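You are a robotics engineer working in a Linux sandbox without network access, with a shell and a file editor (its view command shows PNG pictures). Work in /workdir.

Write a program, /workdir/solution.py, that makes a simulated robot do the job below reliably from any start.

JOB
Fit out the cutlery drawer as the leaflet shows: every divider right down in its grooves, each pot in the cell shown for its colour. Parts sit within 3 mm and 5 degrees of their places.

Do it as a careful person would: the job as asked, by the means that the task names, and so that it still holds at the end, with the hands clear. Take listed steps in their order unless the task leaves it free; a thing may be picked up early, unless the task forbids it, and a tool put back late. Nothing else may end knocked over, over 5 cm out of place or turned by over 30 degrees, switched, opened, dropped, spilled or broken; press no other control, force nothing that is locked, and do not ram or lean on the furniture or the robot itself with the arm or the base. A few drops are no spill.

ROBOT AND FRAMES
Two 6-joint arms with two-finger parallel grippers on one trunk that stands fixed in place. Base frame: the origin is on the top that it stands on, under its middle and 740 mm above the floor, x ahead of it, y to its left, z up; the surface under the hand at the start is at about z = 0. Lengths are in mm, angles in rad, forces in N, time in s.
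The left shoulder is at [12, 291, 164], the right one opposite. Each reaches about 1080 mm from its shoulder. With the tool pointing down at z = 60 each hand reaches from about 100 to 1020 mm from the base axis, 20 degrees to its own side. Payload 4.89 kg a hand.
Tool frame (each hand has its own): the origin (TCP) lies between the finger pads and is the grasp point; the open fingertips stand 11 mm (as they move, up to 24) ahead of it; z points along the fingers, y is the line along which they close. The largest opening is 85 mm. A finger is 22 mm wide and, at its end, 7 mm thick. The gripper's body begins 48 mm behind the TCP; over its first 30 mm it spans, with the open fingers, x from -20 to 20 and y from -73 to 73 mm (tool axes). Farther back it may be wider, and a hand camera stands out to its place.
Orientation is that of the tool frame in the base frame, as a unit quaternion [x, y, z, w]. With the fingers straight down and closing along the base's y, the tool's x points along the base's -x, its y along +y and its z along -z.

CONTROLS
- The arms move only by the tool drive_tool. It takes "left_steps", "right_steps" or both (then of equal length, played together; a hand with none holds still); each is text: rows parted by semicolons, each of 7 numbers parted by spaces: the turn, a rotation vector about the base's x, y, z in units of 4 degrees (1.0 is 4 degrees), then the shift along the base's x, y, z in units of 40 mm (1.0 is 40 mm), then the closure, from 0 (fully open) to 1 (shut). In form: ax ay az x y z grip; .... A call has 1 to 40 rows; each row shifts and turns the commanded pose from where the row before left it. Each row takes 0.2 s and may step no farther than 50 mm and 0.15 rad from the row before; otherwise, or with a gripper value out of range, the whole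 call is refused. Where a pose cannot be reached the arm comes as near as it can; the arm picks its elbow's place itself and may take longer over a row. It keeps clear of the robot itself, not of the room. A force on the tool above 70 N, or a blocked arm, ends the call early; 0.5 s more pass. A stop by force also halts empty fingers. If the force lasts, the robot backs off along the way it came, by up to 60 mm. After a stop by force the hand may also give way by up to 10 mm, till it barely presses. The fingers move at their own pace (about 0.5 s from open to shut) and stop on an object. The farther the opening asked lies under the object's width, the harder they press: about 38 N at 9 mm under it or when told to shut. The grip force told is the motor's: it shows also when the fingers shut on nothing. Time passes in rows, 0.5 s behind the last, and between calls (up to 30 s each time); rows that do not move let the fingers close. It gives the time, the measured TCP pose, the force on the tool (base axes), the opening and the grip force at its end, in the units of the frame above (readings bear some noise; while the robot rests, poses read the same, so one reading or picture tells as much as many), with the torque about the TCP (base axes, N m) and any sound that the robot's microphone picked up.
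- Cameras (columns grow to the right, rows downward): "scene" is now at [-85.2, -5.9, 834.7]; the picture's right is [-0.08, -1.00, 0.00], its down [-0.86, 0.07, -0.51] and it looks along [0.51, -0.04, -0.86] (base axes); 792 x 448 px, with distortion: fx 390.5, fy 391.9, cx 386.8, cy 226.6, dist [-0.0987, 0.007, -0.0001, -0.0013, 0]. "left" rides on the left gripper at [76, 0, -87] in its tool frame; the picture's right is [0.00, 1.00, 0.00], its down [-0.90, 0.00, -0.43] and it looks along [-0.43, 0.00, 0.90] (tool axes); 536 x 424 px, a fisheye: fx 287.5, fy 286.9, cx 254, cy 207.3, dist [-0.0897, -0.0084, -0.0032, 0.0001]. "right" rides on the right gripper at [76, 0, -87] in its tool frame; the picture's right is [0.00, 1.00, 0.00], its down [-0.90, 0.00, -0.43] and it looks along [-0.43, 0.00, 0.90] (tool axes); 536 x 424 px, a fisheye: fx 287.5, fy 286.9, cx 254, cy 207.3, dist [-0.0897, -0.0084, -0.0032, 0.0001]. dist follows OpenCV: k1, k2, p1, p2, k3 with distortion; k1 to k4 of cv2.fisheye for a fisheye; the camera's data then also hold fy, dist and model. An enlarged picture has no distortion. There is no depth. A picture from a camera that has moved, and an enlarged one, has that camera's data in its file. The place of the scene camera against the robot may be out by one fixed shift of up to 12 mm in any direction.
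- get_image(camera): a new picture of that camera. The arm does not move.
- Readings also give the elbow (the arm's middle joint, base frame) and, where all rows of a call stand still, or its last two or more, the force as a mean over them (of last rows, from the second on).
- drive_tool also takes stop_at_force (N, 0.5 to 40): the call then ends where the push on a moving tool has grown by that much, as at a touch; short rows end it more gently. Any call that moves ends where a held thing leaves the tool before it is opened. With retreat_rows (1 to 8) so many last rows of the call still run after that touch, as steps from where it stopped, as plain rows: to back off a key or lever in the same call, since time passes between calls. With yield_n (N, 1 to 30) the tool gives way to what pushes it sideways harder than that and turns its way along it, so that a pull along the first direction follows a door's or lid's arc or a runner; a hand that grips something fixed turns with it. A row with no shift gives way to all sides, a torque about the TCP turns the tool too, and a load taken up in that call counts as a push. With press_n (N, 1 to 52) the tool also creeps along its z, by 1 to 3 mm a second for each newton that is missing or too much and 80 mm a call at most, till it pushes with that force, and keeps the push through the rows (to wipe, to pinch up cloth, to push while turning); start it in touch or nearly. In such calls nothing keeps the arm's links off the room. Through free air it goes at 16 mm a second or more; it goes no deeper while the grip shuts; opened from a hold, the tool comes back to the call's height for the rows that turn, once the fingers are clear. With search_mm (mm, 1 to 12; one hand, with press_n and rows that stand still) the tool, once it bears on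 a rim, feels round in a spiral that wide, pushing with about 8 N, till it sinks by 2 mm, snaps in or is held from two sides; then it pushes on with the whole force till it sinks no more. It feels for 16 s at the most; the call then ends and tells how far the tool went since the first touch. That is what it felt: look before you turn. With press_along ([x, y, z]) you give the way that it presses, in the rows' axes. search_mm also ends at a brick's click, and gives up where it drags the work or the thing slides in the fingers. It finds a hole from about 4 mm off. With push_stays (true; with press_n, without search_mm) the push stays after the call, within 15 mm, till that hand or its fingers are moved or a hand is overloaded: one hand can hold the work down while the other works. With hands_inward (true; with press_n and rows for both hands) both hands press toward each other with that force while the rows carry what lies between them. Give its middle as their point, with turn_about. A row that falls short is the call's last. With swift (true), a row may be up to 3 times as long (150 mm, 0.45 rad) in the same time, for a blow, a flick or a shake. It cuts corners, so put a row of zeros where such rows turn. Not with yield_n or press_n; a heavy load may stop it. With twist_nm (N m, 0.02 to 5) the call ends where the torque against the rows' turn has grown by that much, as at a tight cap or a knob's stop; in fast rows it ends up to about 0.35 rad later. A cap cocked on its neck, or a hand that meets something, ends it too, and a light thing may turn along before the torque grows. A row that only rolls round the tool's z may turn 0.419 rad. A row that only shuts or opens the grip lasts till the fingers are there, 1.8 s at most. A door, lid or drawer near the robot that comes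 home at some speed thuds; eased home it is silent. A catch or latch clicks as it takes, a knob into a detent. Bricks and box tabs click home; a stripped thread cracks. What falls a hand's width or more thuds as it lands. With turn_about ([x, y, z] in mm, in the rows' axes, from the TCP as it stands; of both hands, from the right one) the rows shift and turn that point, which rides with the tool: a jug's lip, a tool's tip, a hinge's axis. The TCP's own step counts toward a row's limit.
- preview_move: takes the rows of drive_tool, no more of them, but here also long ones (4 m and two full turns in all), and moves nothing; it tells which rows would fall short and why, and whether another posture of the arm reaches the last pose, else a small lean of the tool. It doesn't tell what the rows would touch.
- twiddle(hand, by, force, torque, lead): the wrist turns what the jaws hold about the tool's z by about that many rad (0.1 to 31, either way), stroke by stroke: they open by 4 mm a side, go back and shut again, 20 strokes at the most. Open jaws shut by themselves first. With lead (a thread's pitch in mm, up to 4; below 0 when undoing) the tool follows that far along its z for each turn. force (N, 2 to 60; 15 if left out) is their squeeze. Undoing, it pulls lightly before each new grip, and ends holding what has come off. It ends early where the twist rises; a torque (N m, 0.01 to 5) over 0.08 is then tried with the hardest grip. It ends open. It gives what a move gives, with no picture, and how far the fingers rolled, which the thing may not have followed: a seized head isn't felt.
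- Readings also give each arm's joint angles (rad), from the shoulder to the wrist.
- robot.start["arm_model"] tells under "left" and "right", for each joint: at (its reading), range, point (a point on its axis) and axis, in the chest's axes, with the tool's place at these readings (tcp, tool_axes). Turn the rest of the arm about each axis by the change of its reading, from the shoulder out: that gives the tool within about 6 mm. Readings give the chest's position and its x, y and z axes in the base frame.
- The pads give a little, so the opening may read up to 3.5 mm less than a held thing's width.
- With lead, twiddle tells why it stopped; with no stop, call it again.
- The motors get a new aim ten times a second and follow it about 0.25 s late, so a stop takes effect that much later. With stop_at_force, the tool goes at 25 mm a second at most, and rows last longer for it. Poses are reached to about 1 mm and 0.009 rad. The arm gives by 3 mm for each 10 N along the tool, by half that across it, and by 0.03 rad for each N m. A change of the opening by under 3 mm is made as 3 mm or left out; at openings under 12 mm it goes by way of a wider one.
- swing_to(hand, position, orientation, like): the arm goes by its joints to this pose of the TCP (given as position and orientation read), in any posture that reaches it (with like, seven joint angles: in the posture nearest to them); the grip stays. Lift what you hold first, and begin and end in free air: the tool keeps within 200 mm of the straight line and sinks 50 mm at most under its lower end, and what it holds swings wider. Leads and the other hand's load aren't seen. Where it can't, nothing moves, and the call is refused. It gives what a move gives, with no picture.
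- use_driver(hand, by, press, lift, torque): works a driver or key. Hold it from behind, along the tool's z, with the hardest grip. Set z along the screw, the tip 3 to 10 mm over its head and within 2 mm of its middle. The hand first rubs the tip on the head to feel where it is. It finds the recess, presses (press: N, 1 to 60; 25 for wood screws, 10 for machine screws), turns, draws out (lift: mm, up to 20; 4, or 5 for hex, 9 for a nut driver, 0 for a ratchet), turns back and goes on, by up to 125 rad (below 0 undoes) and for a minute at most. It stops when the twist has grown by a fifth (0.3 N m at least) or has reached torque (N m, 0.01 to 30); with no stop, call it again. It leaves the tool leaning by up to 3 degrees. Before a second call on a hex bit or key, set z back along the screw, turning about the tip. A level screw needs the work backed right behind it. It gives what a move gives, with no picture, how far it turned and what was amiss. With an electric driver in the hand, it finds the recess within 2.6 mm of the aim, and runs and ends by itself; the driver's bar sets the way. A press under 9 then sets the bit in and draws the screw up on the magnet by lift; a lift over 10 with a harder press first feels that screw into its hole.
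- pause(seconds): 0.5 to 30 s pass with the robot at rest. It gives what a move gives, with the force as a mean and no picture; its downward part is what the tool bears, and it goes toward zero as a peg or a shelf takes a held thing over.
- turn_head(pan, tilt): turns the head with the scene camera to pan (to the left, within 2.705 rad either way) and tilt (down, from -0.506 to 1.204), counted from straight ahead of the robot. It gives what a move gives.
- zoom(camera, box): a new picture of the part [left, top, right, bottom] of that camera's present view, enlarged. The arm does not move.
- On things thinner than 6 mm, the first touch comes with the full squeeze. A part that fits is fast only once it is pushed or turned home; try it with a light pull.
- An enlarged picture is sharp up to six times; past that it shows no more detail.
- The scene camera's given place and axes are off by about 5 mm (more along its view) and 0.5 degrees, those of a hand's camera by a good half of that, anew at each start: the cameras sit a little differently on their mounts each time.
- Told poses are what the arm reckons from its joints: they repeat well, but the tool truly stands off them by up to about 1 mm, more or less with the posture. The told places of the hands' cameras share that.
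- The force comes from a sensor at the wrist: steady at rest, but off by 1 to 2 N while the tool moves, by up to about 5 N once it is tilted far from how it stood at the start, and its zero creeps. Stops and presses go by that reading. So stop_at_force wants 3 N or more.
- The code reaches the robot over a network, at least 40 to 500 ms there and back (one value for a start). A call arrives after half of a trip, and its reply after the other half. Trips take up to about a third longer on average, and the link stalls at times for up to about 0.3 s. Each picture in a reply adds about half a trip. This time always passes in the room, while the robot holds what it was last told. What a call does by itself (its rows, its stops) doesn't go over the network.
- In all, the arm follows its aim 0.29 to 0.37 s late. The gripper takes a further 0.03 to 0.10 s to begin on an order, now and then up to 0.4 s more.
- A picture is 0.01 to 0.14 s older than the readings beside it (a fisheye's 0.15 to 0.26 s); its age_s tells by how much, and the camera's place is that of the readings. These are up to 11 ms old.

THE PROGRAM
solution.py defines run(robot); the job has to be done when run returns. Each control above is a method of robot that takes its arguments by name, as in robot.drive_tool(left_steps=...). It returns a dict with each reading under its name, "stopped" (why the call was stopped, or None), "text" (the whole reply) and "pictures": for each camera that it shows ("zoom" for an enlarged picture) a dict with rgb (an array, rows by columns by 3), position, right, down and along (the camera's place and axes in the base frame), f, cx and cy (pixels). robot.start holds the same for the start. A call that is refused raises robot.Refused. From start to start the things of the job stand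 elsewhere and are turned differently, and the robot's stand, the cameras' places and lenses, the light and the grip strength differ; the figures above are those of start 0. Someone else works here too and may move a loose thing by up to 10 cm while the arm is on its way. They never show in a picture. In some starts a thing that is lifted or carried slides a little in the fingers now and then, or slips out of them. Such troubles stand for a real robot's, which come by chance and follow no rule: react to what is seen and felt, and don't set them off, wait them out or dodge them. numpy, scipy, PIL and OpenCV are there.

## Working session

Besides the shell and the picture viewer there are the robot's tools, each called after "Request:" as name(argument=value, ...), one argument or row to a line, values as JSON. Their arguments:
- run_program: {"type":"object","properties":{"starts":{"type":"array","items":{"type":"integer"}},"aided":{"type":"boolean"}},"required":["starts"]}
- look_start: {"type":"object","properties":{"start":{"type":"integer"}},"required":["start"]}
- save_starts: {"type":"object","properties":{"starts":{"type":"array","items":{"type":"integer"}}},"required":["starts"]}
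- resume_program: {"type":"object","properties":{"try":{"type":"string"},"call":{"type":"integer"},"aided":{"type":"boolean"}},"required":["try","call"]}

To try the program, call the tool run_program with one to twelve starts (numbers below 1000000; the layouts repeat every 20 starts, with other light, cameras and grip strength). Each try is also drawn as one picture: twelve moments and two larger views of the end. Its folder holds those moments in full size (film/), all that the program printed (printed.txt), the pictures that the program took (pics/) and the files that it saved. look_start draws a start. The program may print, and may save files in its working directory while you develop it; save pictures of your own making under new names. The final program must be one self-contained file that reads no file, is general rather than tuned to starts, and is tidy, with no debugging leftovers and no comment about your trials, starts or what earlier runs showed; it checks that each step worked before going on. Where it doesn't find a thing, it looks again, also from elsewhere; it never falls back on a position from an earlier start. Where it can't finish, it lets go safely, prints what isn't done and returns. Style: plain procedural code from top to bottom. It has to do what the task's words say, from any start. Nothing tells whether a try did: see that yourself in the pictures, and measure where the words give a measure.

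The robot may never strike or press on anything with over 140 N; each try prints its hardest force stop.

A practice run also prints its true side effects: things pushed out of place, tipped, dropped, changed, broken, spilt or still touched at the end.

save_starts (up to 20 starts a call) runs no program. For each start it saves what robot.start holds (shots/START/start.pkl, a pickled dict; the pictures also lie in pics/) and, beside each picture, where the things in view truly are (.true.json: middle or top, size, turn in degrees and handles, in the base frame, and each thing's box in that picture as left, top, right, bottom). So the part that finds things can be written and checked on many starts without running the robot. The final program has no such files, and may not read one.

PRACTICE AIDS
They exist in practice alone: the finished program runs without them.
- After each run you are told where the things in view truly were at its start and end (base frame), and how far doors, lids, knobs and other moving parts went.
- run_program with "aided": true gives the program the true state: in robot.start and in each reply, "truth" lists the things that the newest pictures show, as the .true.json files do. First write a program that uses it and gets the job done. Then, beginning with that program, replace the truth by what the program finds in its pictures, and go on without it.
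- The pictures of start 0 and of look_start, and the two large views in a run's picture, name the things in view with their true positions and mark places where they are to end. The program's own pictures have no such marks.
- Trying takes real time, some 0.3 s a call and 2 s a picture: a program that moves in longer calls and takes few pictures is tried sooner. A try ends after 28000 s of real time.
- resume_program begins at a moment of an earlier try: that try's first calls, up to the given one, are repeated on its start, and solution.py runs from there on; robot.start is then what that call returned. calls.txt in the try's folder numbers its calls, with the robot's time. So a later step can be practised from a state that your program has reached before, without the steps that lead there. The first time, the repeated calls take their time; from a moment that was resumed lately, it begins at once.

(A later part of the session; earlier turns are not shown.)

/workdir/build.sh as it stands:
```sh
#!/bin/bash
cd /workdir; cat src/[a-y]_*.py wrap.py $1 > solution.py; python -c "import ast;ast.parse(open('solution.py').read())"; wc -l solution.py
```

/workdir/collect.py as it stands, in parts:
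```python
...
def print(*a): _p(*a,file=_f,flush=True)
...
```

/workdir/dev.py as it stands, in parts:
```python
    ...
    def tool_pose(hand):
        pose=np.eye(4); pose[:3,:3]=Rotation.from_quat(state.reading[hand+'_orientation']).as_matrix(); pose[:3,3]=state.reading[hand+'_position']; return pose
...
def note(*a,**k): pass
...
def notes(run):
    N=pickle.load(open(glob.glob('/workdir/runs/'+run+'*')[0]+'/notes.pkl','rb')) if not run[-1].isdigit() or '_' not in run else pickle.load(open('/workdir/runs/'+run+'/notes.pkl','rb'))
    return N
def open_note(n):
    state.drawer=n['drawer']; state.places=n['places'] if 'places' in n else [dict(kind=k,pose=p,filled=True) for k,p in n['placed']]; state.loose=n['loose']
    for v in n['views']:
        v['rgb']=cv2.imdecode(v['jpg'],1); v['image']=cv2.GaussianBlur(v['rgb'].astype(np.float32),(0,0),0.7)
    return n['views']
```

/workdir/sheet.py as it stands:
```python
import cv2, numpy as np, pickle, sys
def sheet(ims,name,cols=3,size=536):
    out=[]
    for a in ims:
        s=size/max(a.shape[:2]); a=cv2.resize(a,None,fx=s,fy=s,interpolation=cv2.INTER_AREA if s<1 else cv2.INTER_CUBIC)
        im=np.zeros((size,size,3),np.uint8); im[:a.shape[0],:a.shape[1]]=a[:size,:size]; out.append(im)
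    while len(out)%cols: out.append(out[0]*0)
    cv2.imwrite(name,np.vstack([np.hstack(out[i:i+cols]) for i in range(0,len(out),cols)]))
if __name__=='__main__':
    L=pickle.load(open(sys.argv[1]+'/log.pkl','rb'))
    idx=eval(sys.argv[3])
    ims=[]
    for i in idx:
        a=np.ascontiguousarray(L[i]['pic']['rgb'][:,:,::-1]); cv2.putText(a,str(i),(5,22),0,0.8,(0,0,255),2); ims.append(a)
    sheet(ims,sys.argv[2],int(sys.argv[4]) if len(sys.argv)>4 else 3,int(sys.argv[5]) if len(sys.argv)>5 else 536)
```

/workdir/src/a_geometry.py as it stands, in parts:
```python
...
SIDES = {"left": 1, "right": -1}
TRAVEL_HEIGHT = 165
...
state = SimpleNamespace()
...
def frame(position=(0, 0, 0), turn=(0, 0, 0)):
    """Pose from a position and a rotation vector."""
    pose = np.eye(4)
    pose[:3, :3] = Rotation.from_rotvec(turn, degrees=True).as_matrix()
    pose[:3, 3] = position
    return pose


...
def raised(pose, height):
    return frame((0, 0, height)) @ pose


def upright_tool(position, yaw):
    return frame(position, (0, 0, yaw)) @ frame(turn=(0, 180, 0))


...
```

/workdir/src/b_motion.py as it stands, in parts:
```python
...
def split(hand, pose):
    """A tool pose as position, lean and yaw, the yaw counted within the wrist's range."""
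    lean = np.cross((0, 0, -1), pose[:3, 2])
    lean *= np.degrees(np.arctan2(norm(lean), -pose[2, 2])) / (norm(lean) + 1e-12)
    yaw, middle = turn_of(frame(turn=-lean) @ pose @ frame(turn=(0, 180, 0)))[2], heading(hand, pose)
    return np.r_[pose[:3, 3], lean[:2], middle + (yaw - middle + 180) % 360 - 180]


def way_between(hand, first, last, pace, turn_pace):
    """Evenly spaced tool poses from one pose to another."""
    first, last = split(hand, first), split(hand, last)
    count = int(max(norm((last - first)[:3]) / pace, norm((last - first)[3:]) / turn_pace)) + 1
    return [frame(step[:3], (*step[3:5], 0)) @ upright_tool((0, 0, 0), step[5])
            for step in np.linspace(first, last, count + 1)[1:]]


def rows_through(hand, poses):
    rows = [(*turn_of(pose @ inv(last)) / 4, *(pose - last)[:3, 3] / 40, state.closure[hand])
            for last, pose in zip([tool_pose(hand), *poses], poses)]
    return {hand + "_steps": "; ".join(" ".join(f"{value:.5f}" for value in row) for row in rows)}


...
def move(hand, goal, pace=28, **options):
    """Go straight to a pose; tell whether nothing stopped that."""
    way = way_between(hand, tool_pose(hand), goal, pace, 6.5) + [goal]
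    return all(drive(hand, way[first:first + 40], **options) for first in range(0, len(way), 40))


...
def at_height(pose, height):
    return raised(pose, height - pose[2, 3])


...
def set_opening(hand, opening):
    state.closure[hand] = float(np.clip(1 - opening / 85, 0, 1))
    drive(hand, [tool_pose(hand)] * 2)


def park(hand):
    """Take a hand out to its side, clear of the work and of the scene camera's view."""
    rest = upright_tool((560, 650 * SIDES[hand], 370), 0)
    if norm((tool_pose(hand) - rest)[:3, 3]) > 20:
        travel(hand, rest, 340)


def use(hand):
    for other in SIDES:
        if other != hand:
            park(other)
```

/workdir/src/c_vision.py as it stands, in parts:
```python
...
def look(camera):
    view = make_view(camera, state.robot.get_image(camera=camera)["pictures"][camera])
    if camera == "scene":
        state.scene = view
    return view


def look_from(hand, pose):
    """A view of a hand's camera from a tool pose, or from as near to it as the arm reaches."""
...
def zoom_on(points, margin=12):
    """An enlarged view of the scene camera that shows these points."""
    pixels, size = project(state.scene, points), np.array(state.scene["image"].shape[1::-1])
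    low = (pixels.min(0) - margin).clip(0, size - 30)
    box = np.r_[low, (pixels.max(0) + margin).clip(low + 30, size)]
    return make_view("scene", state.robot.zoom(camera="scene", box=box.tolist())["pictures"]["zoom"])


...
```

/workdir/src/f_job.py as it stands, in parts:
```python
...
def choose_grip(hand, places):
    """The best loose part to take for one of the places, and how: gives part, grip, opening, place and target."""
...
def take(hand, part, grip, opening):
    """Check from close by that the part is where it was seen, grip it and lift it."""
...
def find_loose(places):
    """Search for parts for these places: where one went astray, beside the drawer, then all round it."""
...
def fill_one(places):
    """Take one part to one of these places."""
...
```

View /workdir/v/a.png

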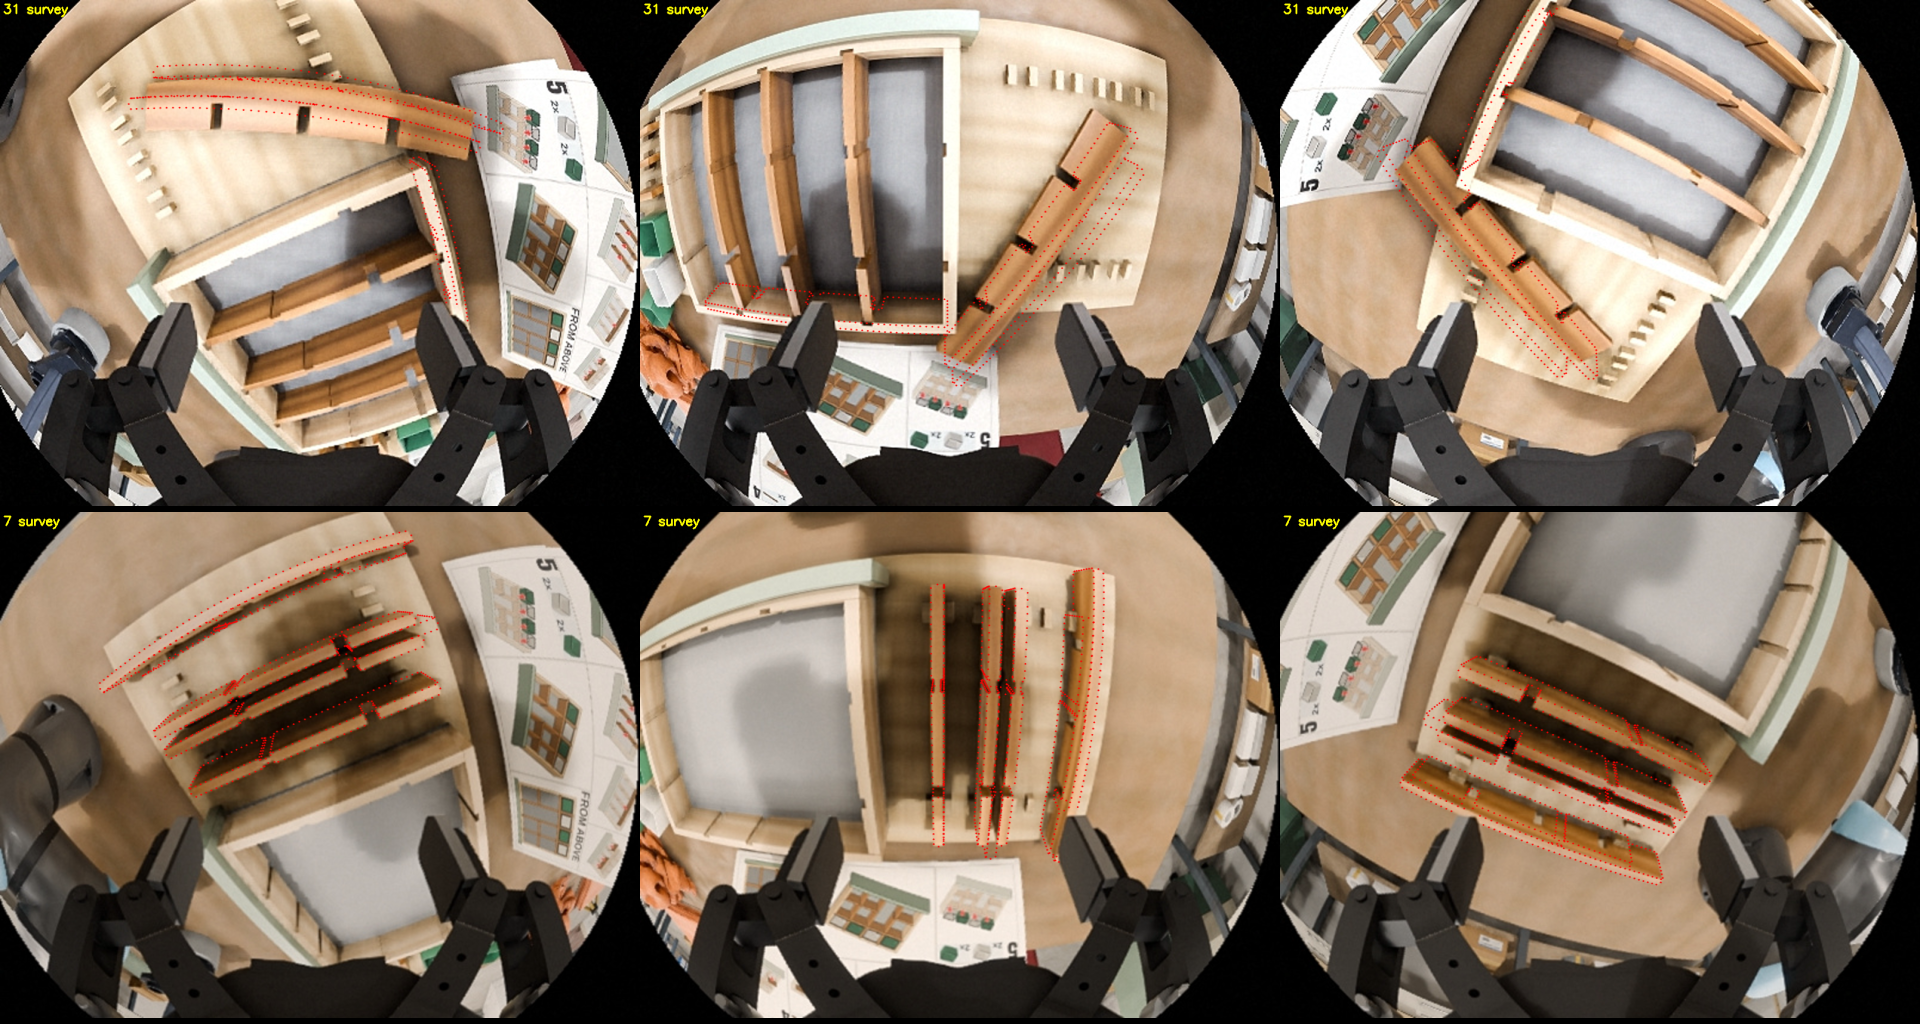

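```bash
cd /workdir && mkdir -p bak2 && cp src/* bak2/ && python -c "
import cv2; print(cv2.__version__, hasattr(cv2,'createLineSegmentDetector'))" && cat > x_drop1.py <<'EOF'


# ======== dev: collect fallen parts ========
import os
_rng = np.random.default_rng()
def drop_now(hand, target):
    grip = state.held[hand]
    here = tool_pose(hand); top = at_height(here, TRAVEL_HEIGHT)
    goal = at_height(raised(state.drawer["pose"] @ target, 95) @ grip["pose"], TRAVEL_HEIGHT)
    move(hand, top)
    way = way_between(hand, tool_pose(hand), goal, 28, 6.5)[:38]
    k = int(_rng.integers(0, max(1, len(way) - 1)))
    rows = rows_through(hand, way[:k + 3])[hand + "_steps"].split("; ")
    state.closure[hand] = float(1 - min(85, grip["width"] + 12) / 85)
    rows = rows[:k] + [r.rsplit(" ", 1)[0] + " %.3f" % state.closure[hand] for r in rows[k:]]
    del state.held[hand]
    state.reading = state.robot.drive_tool(**{hand + "_steps": "; ".join(rows)})
    return way[min(k, len(way) - 1)][:3, 3]
def fit_out():
    n = int(_rng.integers(0, 8))
    drops = {n, 4 + int(_rng.integers(0, 3)), 7 + int(_rng.integers(0, 2)), 9}
    for i in range(10):
        if i < n or i in drops or n > 3:
            step = state.places[i]["step"]
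            places = [p for p in state.places if p["step"] == step and not p["filled"]]
            try:
                if i not in drops:
                    if i < n: fill_one(places)
                    continue
                if not any(part["kind"] == place["kind"] for part in state.loose for place in places): find_loose(places)
                hand = state.hand; use(hand)
                part, grip, opening, place, target = choose_grip(hand, places)
                take(hand, part, grip, opening)
                c = drop_now(hand, target)
                set_opening(hand, 85)
                hand = "left" if c[1] > state.drawer["pose"][1, 3] else "right"
                for h in SIDES: park(h)
                look("scene")
                views = [zoom_on(c * (1, 1, 0) + list(product((-200, 200), (-200, 200), (0, 80))))]
                set_opening(hand, 85)
                views += [look_from(hand, frame((*c[:2], 0), (0, 0, yaw)) @ upright_tool((-25, 0, 240), 0)) for yaw in (-115, 0, 115)]
                note("fallen", part["kind"], c, things=[{"kind": part["kind"], "pose": frame(c)}], views=views)
                state.loose = []
            except Mishap as m:
                print(m); state.loose = []; state.held = {}
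EOF
./build.sh x_drop1.py
```

```text
4.12.0 True
1207 solution.py
```

Request:
run_program(
  starts=[0,1,2,3,4,5,6,7,8,9],
  aided=true,
)

```text
start 0: the program ran to its end; ended at 332 s after 163 calls; force stops 0; side effects: none; picture: runs/022_start0/film.png
truly, at the start (base frame, mm): lengthwise divider middle [370.0, 205.0, 37.0], turned -90.0 degrees; lengthwise divider middle [370.0, 250.0, 37.0], turned -90.0 degrees; lengthwise divider middle [370.0, 295.0, 37.0], turned -90.0 degrees; cross divider middle [370.0, 340.0, 37.0], turned 0.0 degrees; short divider middle [260.0, -265.0, 37.0], turned -90.0 degrees; short divider middle [305.0, -265.0, 37.0], turned -90.0 degrees; short divider middle [350.0, -265.0, 37.0], turned -90.0 degrees; green pot middle [417.0, -282.0, 39.0], turned 99.0 degrees; white pot middle [495.0, -265.0, 39.0], turned -90.0 degrees; green pot middle [468.0, -455.0, 33.0], turned -33.0 degrees; white pot middle [410.0, -365.0, 39.0], turned -90.0 degrees; cutlery drawer leaflet middle [654.0, 116.0, 133.0], turned -91.0 degrees; orange t-shirt middle [672.0, -433.0, 44.0], its own corners (two of the hem, then the upper outer ends) [[680.0, -527.0, 3.0], [654.0, -423.0, 2.0], [801.0, -514.0, 12.0], [613.0, -502.0, 1.0]], the middle of its top edge [704.0, -323.0, 5.0], 12% lying open; drawer box middle [366.0, -15.0, 52.0], turned -90.0 degrees; drawer parts board middle [370.0, -15.0, 13.0], turned -90.0 degrees
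truly, at the end (base frame, mm): lengthwise divider middle [369.0, 205.0, 37.0], turned -90.0 degrees; lengthwise divider middle [370.0, 250.0, 37.0], turned -90.0 degrees; lengthwise divider middle [370.0, 295.0, 37.0], turned -90.0 degrees; cross divider middle [370.0, 340.0, 37.0], turned 0.0 degrees; short divider middle [260.0, -265.0, 37.0], turned -90.0 degrees; short divider middle [298.0, -120.0, 25.0], turned 128.0 degrees; short divider middle [350.0, -265.0, 37.0], turned -90.0 degrees; green pot middle [412.0, -283.0, 39.0], turned 104.0 degrees; white pot middle [551.0, -272.0, 35.0], turned -108.0 degrees; green pot middle [468.0, -455.0, 33.0], turned -33.0 degrees; white pot middle [486.0, -235.0, 39.0], turned -88.0 degrees; orange t-shirt middle [672.0, -433.0, 44.0], its own corners (two of the hem, then the upper outer ends) [[680.0, -527.0, 3.0], [654.0, -423.0, 2.0], [801.0, -514.0, 12.0], [613.0, -502.0, 1.0]], the middle of its top edge [704.0, -323.0, 5.0], 12% lying open
the fingers met something beside a white pot
The drawer is fitted out.
end t=332 calls 163 cpu 74 placed 0

start 1: the program ran to its end; ended at 556 s after 280 calls; force stops 0; side effects: none; picture: runs/022_start1/film.png
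truly, at the start (base frame, mm): lengthwise divider middle [370.0, 205.0, 37.0], turned -90.0 degrees; lengthwise divider middle [370.0, 250.0, 37.0], turned -90.0 degrees; lengthwise divider middle [370.0, 295.0, 37.0], turned -90.0 degrees; cross divider middle [370.0, 340.0, 37.0], turned 0.0 degrees; short divider middle [260.0, -265.0, 37.0], turned -90.0 degrees; short divider middle [305.0, -265.0, 37.0], turned -90.0 degrees; short divider middle [350.0, -265.0, 37.0], turned -90.0 degrees; green pot middle [410.0, -265.0, 39.0], turned -90.0 degrees; white pot middle [495.0, -265.0, 39.0], turned -90.0 degrees; green pot middle [514.0, -460.0, 27.0], turned 95.0 degrees; white pot middle [443.0, -339.0, 39.0], turned 178.0 degrees; cutlery drawer leaflet middle [700.0, 70.0, 133.0], turned -95.0 degrees; drawer box middle [366.0, -15.0, 52.0], turned -90.0 degrees; drawer parts board middle [370.0, -15.0, 13.0], turned -90.0 degrees; orange t-shirt middle [672.0, -434.0, 44.0], its own corners (two of the hem, then the upper outer ends) [[680.0, -527.0, 3.0], [654.0, -423.0, 2.0], [801.0, -514.0, 12.0], [613.0, -502.0, 1.0]], the middle of its top edge [704.0, -323.0, 5.0], 12% lying open
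truly, at the end (base frame, mm): lengthwise divider middle [375.0, -93.0, 45.0], turned -90.0 degrees; lengthwise divider middle [375.0, -15.0, 45.0], turned -90.0 degrees; lengthwise divider middle [375.0, 62.0, 45.0], turned -90.0 degrees; cross divider middle [375.0, 318.0, 51.0], turned 5.0 degrees; short divider middle [260.0, -265.0, 37.0], turned -90.0 degrees; short divider middle [305.0, -265.0, 37.0], turned -90.0 degrees; short divider middle [350.0, -225.0, 37.0], turned -90.0 degrees; green pot middle [424.0, -170.0, 103.0], turned -87.0 degrees; white pot middle [495.0, -265.0, 39.0], turned -90.0 degrees; green pot middle [491.0, -169.0, 103.0], turned 85.0 degrees; white pot middle [443.0, -339.0, 39.0], turned 178.0 degrees; orange t-shirt middle [672.0, -434.0, 44.0], its own corners (two of the hem, then the upper outer ends) [[680.0, -527.0, 3.0], [654.0, -423.0, 2.0], [801.0, -514.0, 12.0], [613.0, -502.0, 1.0]], the middle of its top edge [704.0, -323.0, 5.0], 12% lying open
The drawer is fitted out.
end t=556 calls 280 cpu 77 placed 3

start 2: the program ran to its end; ended at 429 s after 222 calls; force stops 0; side effects: none; picture: runs/022_start2/film.png
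truly, at the start (base frame, mm): lengthwise divider middle [370.0, 305.0, 37.0], turned -90.0 degrees; lengthwise divider middle [370.0, 350.0, 37.0], turned -90.0 degrees; lengthwise divider middle [370.0, 395.0, 37.0], turned -90.0 degrees; cross divider middle [370.0, 440.0, 37.0], turned 0.0 degrees; short divider middle [260.0, -165.0, 37.0], turned -90.0 degrees; short divider middle [305.0, -165.0, 37.0], turned -90.0 degrees; short divider middle [350.0, -165.0, 37.0], turned -90.0 degrees; green pot middle [410.0, -165.0, 39.0], turned -90.0 degrees; white pot middle [545.0, -188.0, 35.0], turned 0.0 degrees; green pot middle [440.0, -359.0, 27.0], turned -120.0 degrees; white pot middle [410.0, -265.0, 39.0], turned -90.0 degrees; cutlery drawer leaflet middle [654.0, 188.0, 133.0], turned -92.0 degrees; drawer box middle [366.0, 85.0, 52.0], turned -90.0 degrees; orange t-shirt middle [672.0, -334.0, 44.0], its own corners (two of the hem, then the upper outer ends) [[680.0, -427.0, 3.0], [654.0, -323.0, 2.0], [801.0, -414.0, 12.0], [613.0, -402.0, 1.0]], the middle of its top edge [704.0, -223.0, 5.0], 12% lying open; drawer parts board middle [370.0, 85.0, 13.0], turned -90.0 degrees
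truly, at the end (base frame, mm): lengthwise divider middle [374.0, 172.0, 81.0], turned 74.0 degrees; lengthwise divider middle [375.0, 162.0, 45.0], turned -90.0 degrees; lengthwise divider middle [370.0, 395.0, 37.0], turned -90.0 degrees; cross divider middle [370.0, 440.0, 37.0], turned 0.0 degrees; short divider middle [260.0, -165.0, 37.0], turned -90.0 degrees; short divider middle [336.0, 213.0, 103.0], turned -77.0 degrees; short divider middle [350.0, -165.0, 37.0], turned -90.0 degrees; green pot middle [410.0, -165.0, 39.0], turned -90.0 degrees; white pot middle [546.0, -188.0, 35.0], turned 0.0 degrees; green pot middle [418.0, -241.0, 39.0], turned -106.0 degrees; white pot middle [433.0, -138.0, 93.0], turned -90.0 degrees
The drawer is fitted out.
end t=429 calls 222 cpu 79 placed 1

start 3: the program ran to its end; ended at 585 s after 330 calls; force stops 0; side effects: none; picture: runs/022_start3/film.png
truly, at the start (base frame, mm): lengthwise divider middle [320.0, 205.0, 37.0], turned -90.0 degrees; lengthwise divider middle [320.0, 250.0, 37.0], turned -90.0 degrees; lengthwise divider middle [320.0, 295.0, 37.0], turned -90.0 degrees; cross divider middle [320.0, 340.0, 37.0], turned 0.0 degrees; short divider middle [210.0, -265.0, 37.0], turned -90.0 degrees; short divider middle [255.0, -265.0, 37.0], turned -90.0 degrees; short divider middle [300.0, -265.0, 37.0], turned -90.0 degrees; green pot middle [360.0, -265.0, 39.0], turned -90.0 degrees; white pot middle [445.0, -265.0, 39.0], turned -90.0 degrees; green pot middle [478.0, -361.0, 39.0], turned 177.0 degrees; white pot middle [389.0, -455.0, 27.0], turned -73.0 degrees; orange t-shirt middle [622.0, -433.0, 44.0], its own corners (two of the hem, then the upper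 outer ends) [[630.0, -527.0, 3.0], [604.0, -423.0, 2.0], [751.0, -514.0, 12.0], [563.0, -502.0, 1.0]], the middle of its top edge [654.0, -323.0, 5.0], 12% lying open; cutlery drawer leaflet middle [641.0, 64.0, 133.0], turned -93.0 degrees; drawer box middle [316.0, -15.0, 52.0], turned -90.0 degrees; drawer parts board middle [320.0, -15.0, 13.0], turned -90.0 degrees
truly, at the end (base frame, mm): lengthwise divider middle [325.0, -93.0, 45.0], turned -90.0 degrees; lengthwise divider middle [325.0, -15.0, 45.0], turned -90.0 degrees; lengthwise divider middle [325.0, 62.0, 45.0], turned -90.0 degrees; cross divider middle [383.0, -15.0, 45.0], turned 90.0 degrees; short divider middle [167.0, -245.0, 17.0], turned -71.0 degrees; short divider middle [285.0, 101.0, 45.0], turned -90.0 degrees; short divider middle [286.0, -261.0, 35.0], turned 90.0 degrees; green pot middle [360.0, -265.0, 39.0], turned -90.0 degrees; white pot middle [445.0, -265.0, 39.0], turned -90.0 degrees; green pot middle [478.0, -361.0, 39.0], turned 177.0 degrees; white pot middle [493.0, -461.0, 27.0], turned -100.0 degrees; orange t-shirt middle [622.0, -433.0, 44.0], its own corners (two of the hem, then the upper outer ends) [[630.0, -527.0, 3.0], [604.0, -423.0, 2.0], [751.0, -514.0, 12.0], [563.0, -502.0, 1.0]], the middle of its top edge [654.0, -323.0, 5.0], 12% lying open
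the fingers did not close on a white pot
The drawer is fitted out.
end t=585 calls 330 cpu 96 placed 5

start 4: the program ran to its end; ended at 432 s after 214 calls; force stops 0; side effects: none; picture: runs/022_start4/film.png
truly, at the start (base frame, mm): lengthwise divider middle [370.0, 305.0, 37.0], turned -90.0 degrees; lengthwise divider middle [370.0, 350.0, 37.0], turned -90.0 degrees; lengthwise divider middle [370.0, 395.0, 37.0], turned -90.0 degrees; cross divider middle [370.0, 440.0, 37.0], turned 0.0 degrees; short divider middle [260.0, -165.0, 37.0], turned -90.0 degrees; short divider middle [305.0, -165.0, 37.0], turned -90.0 degrees; short divider middle [350.0, -165.0, 37.0], turned -90.0 degrees; green pot middle [410.0, -165.0, 39.0], turned -90.0 degrees; white pot middle [501.0, -178.0, 39.0], turned -112.0 degrees; green pot middle [522.0, -285.0, 39.0], turned -38.0 degrees; white pot middle [395.0, -332.0, 36.0], turned 54.0 degrees; orange t-shirt middle [672.0, -334.0, 44.0], its own corners (two of the hem, then the upper outer ends) [[680.0, -427.0, 3.0], [654.0, -323.0, 2.0], [801.0, -414.0, 12.0], [613.0, -402.0, 1.0]], the middle of its top edge [704.0, -223.0, 5.0], 12% lying open; cutlery drawer leaflet middle [670.0, 202.0, 133.0], turned -88.0 degrees; drawer box middle [366.0, 85.0, 52.0], turned -90.0 degrees; drawer parts board middle [370.0, 85.0, 13.0], turned -90.0 degrees
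truly, at the end (base frame, mm): lengthwise divider middle [372.0, 266.0, 37.0], turned -90.0 degrees; lengthwise divider middle [375.0, 8.0, 45.0], turned -90.0 degrees; lengthwise divider middle [370.0, 395.0, 37.0], turned -90.0 degrees; cross divider middle [370.0, 440.0, 37.0], turned 0.0 degrees; short divider middle [318.0, 117.0, 45.0], turned -90.0 degrees; short divider middle [305.0, -165.0, 37.0], turned -90.0 degrees; short divider middle [350.0, -165.0, 37.0], turned -90.0 degrees; green pot middle [434.0, -31.0, 80.0], turned -90.0 degrees; white pot middle [447.0, 94.0, 47.0], turned -97.0 degrees; green pot middle [522.0, -285.0, 39.0], turned -38.0 degrees; white pot middle [395.0, -333.0, 36.0], turned 54.0 degrees
The drawer is fitted out.
end t=432 calls 214 cpu 77 placed 1

start 5: the program ran to its end; ended at 558 s after 286 calls; force stops 0; side effects: none; picture: runs/022_start5/film.png
truly, at the start (base frame, mm): lengthwise divider middle [370.0, 255.0, 37.0], turned -90.0 degrees; lengthwise divider middle [370.0, 300.0, 37.0], turned -90.0 degrees; lengthwise divider middle [370.0, 345.0, 37.0], turned -90.0 degrees; cross divider middle [370.0, 390.0, 37.0], turned 0.0 degrees; short divider middle [260.0, -215.0, 37.0], turned -90.0 degrees; short divider middle [305.0, -215.0, 37.0], turned -90.0 degrees; short divider middle [350.0, -215.0, 37.0], turned -90.0 degrees; green pot middle [410.0, -215.0, 39.0], turned -90.0 degrees; white pot middle [528.0, -235.0, 39.0], turned -160.0 degrees; green pot middle [496.0, -414.0, 27.0], turned 131.0 degrees; white pot middle [402.0, -385.0, 35.0], turned -111.0 degrees; orange t-shirt middle [672.0, -384.0, 44.0], its own corners (two of the hem, then the upper outer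 ends) [[680.0, -477.0, 3.0], [654.0, -373.0, 2.0], [801.0, -464.0, 12.0], [613.0, -452.0, 1.0]], the middle of its top edge [704.0, -273.0, 5.0], 12% lying open; cutlery drawer leaflet middle [674.0, 62.0, 133.0], turned -94.0 degrees; drawer box middle [366.0, 35.0, 52.0], turned -90.0 degrees; drawer parts board middle [370.0, 35.0, 13.0], turned -90.0 degrees
truly, at the end (base frame, mm): lengthwise divider middle [375.0, -43.0, 45.0], turned -90.0 degrees; lengthwise divider middle [375.0, 35.0, 45.0], turned -90.0 degrees; lengthwise divider middle [375.0, 113.0, 45.0], turned -90.0 degrees; cross divider middle [388.0, 359.0, 31.0], turned -14.0 degrees; short divider middle [260.0, -215.0, 37.0], turned -90.0 degrees; short divider middle [305.0, -215.0, 37.0], turned -90.0 degrees; short divider middle [299.0, 69.0, 25.0], turned -178.0 degrees; green pot middle [410.0, -215.0, 39.0], turned -90.0 degrees; white pot middle [528.0, -235.0, 39.0], turned -160.0 degrees; green pot middle [527.0, -417.0, 27.0], turned 136.0 degrees; white pot middle [436.0, -6.0, 81.0], turned -91.0 degrees; orange t-shirt middle [672.0, -384.0, 44.0], its own corners (two of the hem, then the upper outer ends) [[680.0, -477.0, 3.0], [654.0, -373.0, 2.0], [801.0, -464.0, 12.0], [613.0, -452.0, 1.0]], the middle of its top edge [704.0, -273.0, 5.0], 12% lying open
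The drawer is fitted out.
end t=558 calls 286 cpu 77 placed 3

start 6: the program ran to its end; ended at 612 s after 366 calls; force stops 0; side effects: none; picture: runs/022_start6/film.png
truly, at the start (base frame, mm): lengthwise divider middle [370.0, 105.0, 37.0], turned -90.0 degrees; lengthwise divider middle [370.0, 150.0, 37.0], turned -90.0 degrees; lengthwise divider middle [370.0, 195.0, 37.0], turned -90.0 degrees; cross divider middle [370.0, 240.0, 37.0], turned 0.0 degrees; short divider middle [260.0, -365.0, 37.0], turned -90.0 degrees; short divider middle [305.0, -365.0, 37.0], turned -90.0 degrees; short divider middle [350.0, -365.0, 37.0], turned -90.0 degrees; green pot middle [410.0, -365.0, 39.0], turned -90.0 degrees; white pot middle [488.0, -388.0, 39.0], turned 7.0 degrees; green pot middle [550.0, -465.0, 34.0], turned 95.0 degrees; white pot middle [410.0, -465.0, 39.0], turned -90.0 degrees; cutlery drawer leaflet middle [683.0, -109.0, 133.0], turned -91.0 degrees; drawer box middle [366.0, -115.0, 52.0], turned -90.0 degrees; orange t-shirt middle [672.0, -533.0, 44.0], its own corners (two of the hem, then the upper outer ends) [[680.0, -627.0, 3.0], [654.0, -523.0, 2.0], [801.0, -614.0, 12.0], [613.0, -602.0, 1.0]], the middle of its top edge [704.0, -423.0, 5.0], 12% lying open; drawer parts board middle [370.0, -115.0, 13.0], turned -90.0 degrees
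truly, at the end (base frame, mm): lengthwise divider middle [375.0, -115.0, 45.0], turned -90.0 degrees; lengthwise divider middle [375.0, -192.0, 45.0], turned -90.0 degrees; lengthwise divider middle [375.0, -37.0, 45.0], turned -90.0 degrees; cross divider middle [433.0, -115.0, 45.0], turned -90.0 degrees; short divider middle [317.0, -232.0, 56.0], turned 177.0 degrees; short divider middle [335.0, 1.0, 45.0], turned -90.0 degrees; short divider middle [374.0, -332.0, 28.0], turned -99.0 degrees; green pot middle [420.0, -364.0, 39.0], turned -100.0 degrees; white pot middle [488.0, -387.0, 39.0], turned 8.0 degrees; green pot middle [588.0, -406.0, 27.0], turned 92.0 degrees; white pot middle [464.0, -230.0, 82.0], turned -90.0 degrees; orange t-shirt middle [670.0, -531.0, 41.0], its own corners (two of the hem, then the upper outer ends) [[680.0, -627.0, 3.0], [654.0, -523.0, 2.0], [805.0, -607.0, 12.0], [613.0, -602.0, 1.0]], the middle of its top edge [704.0, -422.0, 4.0], 12% lying open
The drawer is fitted out.
end t=612 calls 366 cpu 95 placed 5

start 7: the program ran to its end; ended at 575 s after 318 calls; force stops 0; side effects: none; picture: runs/022_start7/film.png
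truly, at the start (base frame, mm): lengthwise divider middle [320.0, 205.0, 37.0], turned -90.0 degrees; lengthwise divider middle [320.0, 250.0, 37.0], turned -90.0 degrees; lengthwise divider middle [320.0, 295.0, 37.0], turned -90.0 degrees; cross divider middle [320.0, 340.0, 37.0], turned 0.0 degrees; short divider middle [210.0, -265.0, 37.0], turned -90.0 degrees; short divider middle [255.0, -265.0, 37.0], turned -90.0 degrees; short divider middle [300.0, -265.0, 37.0], turned -90.0 degrees; green pot middle [360.0, -265.0, 39.0], turned -90.0 degrees; white pot middle [440.0, -339.0, 39.0], turned -1.0 degrees; green pot middle [480.0, -438.0, 35.0], turned 65.0 degrees; white pot middle [379.0, -450.0, 33.0], turned 129.0 degrees; drawer box middle [316.0, -15.0, 52.0], turned -90.0 degrees; drawer parts board middle [320.0, -15.0, 13.0], turned -90.0 degrees; orange t-shirt middle [622.0, -433.0, 44.0], its own corners (two of the hem, then the upper outer ends) [[630.0, -527.0, 3.0], [604.0, -423.0, 2.0], [751.0, -514.0, 12.0], [563.0, -502.0, 1.0]], the middle of its top edge [654.0, -323.0, 5.0], 12% lying open; cutlery drawer leaflet middle [632.0, 102.0, 133.0], turned -88.0 degrees
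truly, at the end (base frame, mm): lengthwise divider middle [325.0, -92.0, 45.0], turned -90.0 degrees; lengthwise divider middle [325.0, -15.0, 45.0], turned -90.0 degrees; lengthwise divider middle [325.0, 62.0, 45.0], turned -90.0 degrees; cross divider middle [383.0, -15.0, 45.0], turned 90.0 degrees; short divider middle [210.0, -265.0, 37.0], turned -90.0 degrees; short divider middle [255.0, -210.0, 56.0], turned -61.0 degrees; short divider middle [252.0, -129.0, 25.0], turned 172.0 degrees; green pot middle [417.0, 30.0, 85.0], turned -178.0 degrees; white pot middle [440.0, -339.0, 39.0], turned -1.0 degrees; green pot middle [423.0, -33.0, 100.0], turned 95.0 degrees; white pot middle [379.0, -450.0, 33.0], turned 129.0 degrees; orange t-shirt middle [622.0, -433.0, 44.0], its own corners (two of the hem, then the upper outer ends) [[630.0, -527.0, 3.0], [604.0, -423.0, 2.0], [751.0, -514.0, 12.0], [563.0, -502.0, 1.0]], the middle of its top edge [654.0, -323.0, 5.0], 12% lying open
The drawer is fitted out.
end t=575 calls 318 cpu 89 placed 4

start 8: the program ran to its end; ended at 741 s after 337 calls; force stops 0; side effects: none; picture: runs/022_start8/film.png
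truly, at the start (base frame, mm): lengthwise divider middle [370.0, 205.0, 37.0], turned -90.0 degrees; lengthwise divider middle [370.0, 250.0, 37.0], turned -90.0 degrees; lengthwise divider middle [370.0, 295.0, 37.0], turned -90.0 degrees; cross divider middle [370.0, 340.0, 37.0], turned 0.0 degrees; short divider middle [260.0, -265.0, 37.0], turned -90.0 degrees; short divider middle [305.0, -265.0, 37.0], turned -90.0 degrees; short divider middle [350.0, -265.0, 37.0], turned -90.0 degrees; green pot middle [410.0, -265.0, 39.0], turned -90.0 degrees; white pot middle [521.0, -285.0, 39.0], turned -31.0 degrees; green pot middle [486.0, -450.0, 27.0], turned -1.0 degrees; white pot middle [410.0, -365.0, 39.0], turned -90.0 degrees; cutlery drawer leaflet middle [675.0, 4.0, 133.0], turned -93.0 degrees; orange t-shirt middle [672.0, -433.0, 44.0], its own corners (two of the hem, then the upper outer ends) [[680.0, -527.0, 3.0], [654.0, -423.0, 2.0], [801.0, -514.0, 12.0], [613.0, -502.0, 1.0]], the middle of its top edge [704.0, -323.0, 5.0], 12% lying open; drawer box middle [366.0, -15.0, 52.0], turned -90.0 degrees; drawer parts board middle [370.0, -15.0, 13.0], turned -90.0 degrees
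truly, at the end (base frame, mm): lengthwise divider middle [375.0, -15.0, 45.0], turned -90.0 degrees; lengthwise divider middle [375.0, -92.0, 45.0], turned -90.0 degrees; lengthwise divider middle [375.0, 62.0, 45.0], turned -90.0 degrees; cross divider middle [433.0, -15.0, 45.0], turned 90.0 degrees; short divider middle [216.0, -260.0, 17.0], turned -100.0 degrees; short divider middle [335.0, 102.0, 45.0], turned -90.0 degrees; short divider middle [333.0, -133.0, 80.0], turned -108.0 degrees; green pot middle [426.0, -241.0, 44.0], turned -131.0 degrees; white pot middle [549.0, -290.0, 35.0], turned -39.0 degrees; green pot middle [486.0, -450.0, 27.0], turned -1.0 degrees; white pot middle [503.0, -227.0, 39.0], turned -112.0 degrees; orange t-shirt middle [672.0, -433.0, 44.0], its own corners (two of the hem, then the upper outer ends) [[680.0, -527.0, 3.0], [654.0, -423.0, 2.0], [801.0, -514.0, 12.0], [613.0, -502.0, 1.0]], the middle of its top edge [704.0, -323.0, 5.0], 12% lying open
The drawer is fitted out.
end t=741 calls 337 cpu 92 placed 5

start 9: the program ran to its end; ended at 376 s after 181 calls; force stops 0; side effects: none; picture: runs/022_start9/film.png
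truly, at the start (base frame, mm): lengthwise divider middle [370.0, 255.0, 37.0], turned -90.0 degrees; lengthwise divider middle [370.0, 300.0, 37.0], turned -90.0 degrees; lengthwise divider middle [370.0, 345.0, 37.0], turned -90.0 degrees; cross divider middle [370.0, 390.0, 37.0], turned 0.0 degrees; short divider middle [260.0, -215.0, 37.0], turned -90.0 degrees; short divider middle [305.0, -215.0, 37.0], turned -90.0 degrees; short divider middle [350.0, -215.0, 37.0], turned -90.0 degrees; green pot middle [410.0, -215.0, 39.0], turned -90.0 degrees; white pot middle [495.0, -215.0, 39.0], turned -90.0 degrees; green pot middle [514.0, -389.0, 35.0], turned -49.0 degrees; white pot middle [400.0, -379.0, 36.0], turned 70.0 degrees; cutlery drawer leaflet middle [656.0, 37.0, 133.0], turned -89.0 degrees; orange t-shirt middle [672.0, -384.0, 44.0], its own corners (two of the hem, then the upper outer ends) [[680.0, -477.0, 3.0], [654.0, -373.0, 2.0], [801.0, -464.0, 12.0], [613.0, -452.0, 1.0]], the middle of its top edge [704.0, -273.0, 5.0], 12% lying open; drawer parts board middle [370.0, 35.0, 13.0], turned -90.0 degrees; drawer box middle [366.0, 35.0, 52.0], turned -90.0 degrees
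truly, at the end (base frame, mm): lengthwise divider middle [371.0, 143.0, 54.0], turned 180.0 degrees; lengthwise divider middle [370.0, 300.0, 37.0], turned -90.0 degrees; lengthwise divider middle [370.0, 345.0, 37.0], turned -90.0 degrees; cross divider middle [370.0, 390.0, 37.0], turned 0.0 degrees; short divider middle [260.0, -215.0, 37.0], turned -90.0 degrees; short divider middle [317.0, -4.0, 45.0], turned 88.0 degrees; short divider middle [350.0, -215.0, 37.0], turned -90.0 degrees; green pot middle [456.0, -192.0, 39.0], turned -34.0 degrees; white pot middle [546.0, -93.0, 35.0], turned -89.0 degrees; green pot middle [514.0, -389.0, 35.0], turned -49.0 degrees; white pot middle [400.0, -379.0, 36.0], turned 70.0 degrees; orange t-shirt middle [672.0, -384.0, 44.0], its own corners (two of the hem, then the upper outer ends) [[680.0, -477.0, 3.0], [654.0, -373.0, 2.0], [801.0, -464.0, 12.0], [613.0, -452.0, 1.0]], the middle of its top edge [704.0, -273.0, 5.0], 12% lying open
The drawer is fitted out.
end t=376 calls 181 cpu 69 placed 0
```

```bash
cd /workdir && cat > t13.py <<'EOF'
from dev import *
S=[]
for s in range(10):
    for i,n in enumerate(notes('022_start%d'%s)):
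        if n['tag']=='fallen': S.append((s,i,n))
pickle.dump(S,open('fallen.pkl','wb'))
ims=[]
for k,(s,i,n) in enumerate(S):
    V=open_note(n); c=n['things'][0]['pose'][:3,3]; kind=n['things'][0]['kind']
    v=V[2]; im=v['rgb'][:,:,::-1][10:330,68:468].copy(); im=cv2.resize(im,(250,200),interpolation=cv2.INTER_AREA)
    cv2.putText(im,'%d %s'%(k,kind[:5]),(3,16),0,0.55,(0,0,255),2); ims.append(im)
while len(ims)%8: ims.append(ims[0]*0)
cv2.imwrite('v/a.png',np.vstack([np.hstack(ims[i:i+8]) for i in range(0,len(ims),8)])); print(len(S))
EOF
python t13.py
```

```text
38
```

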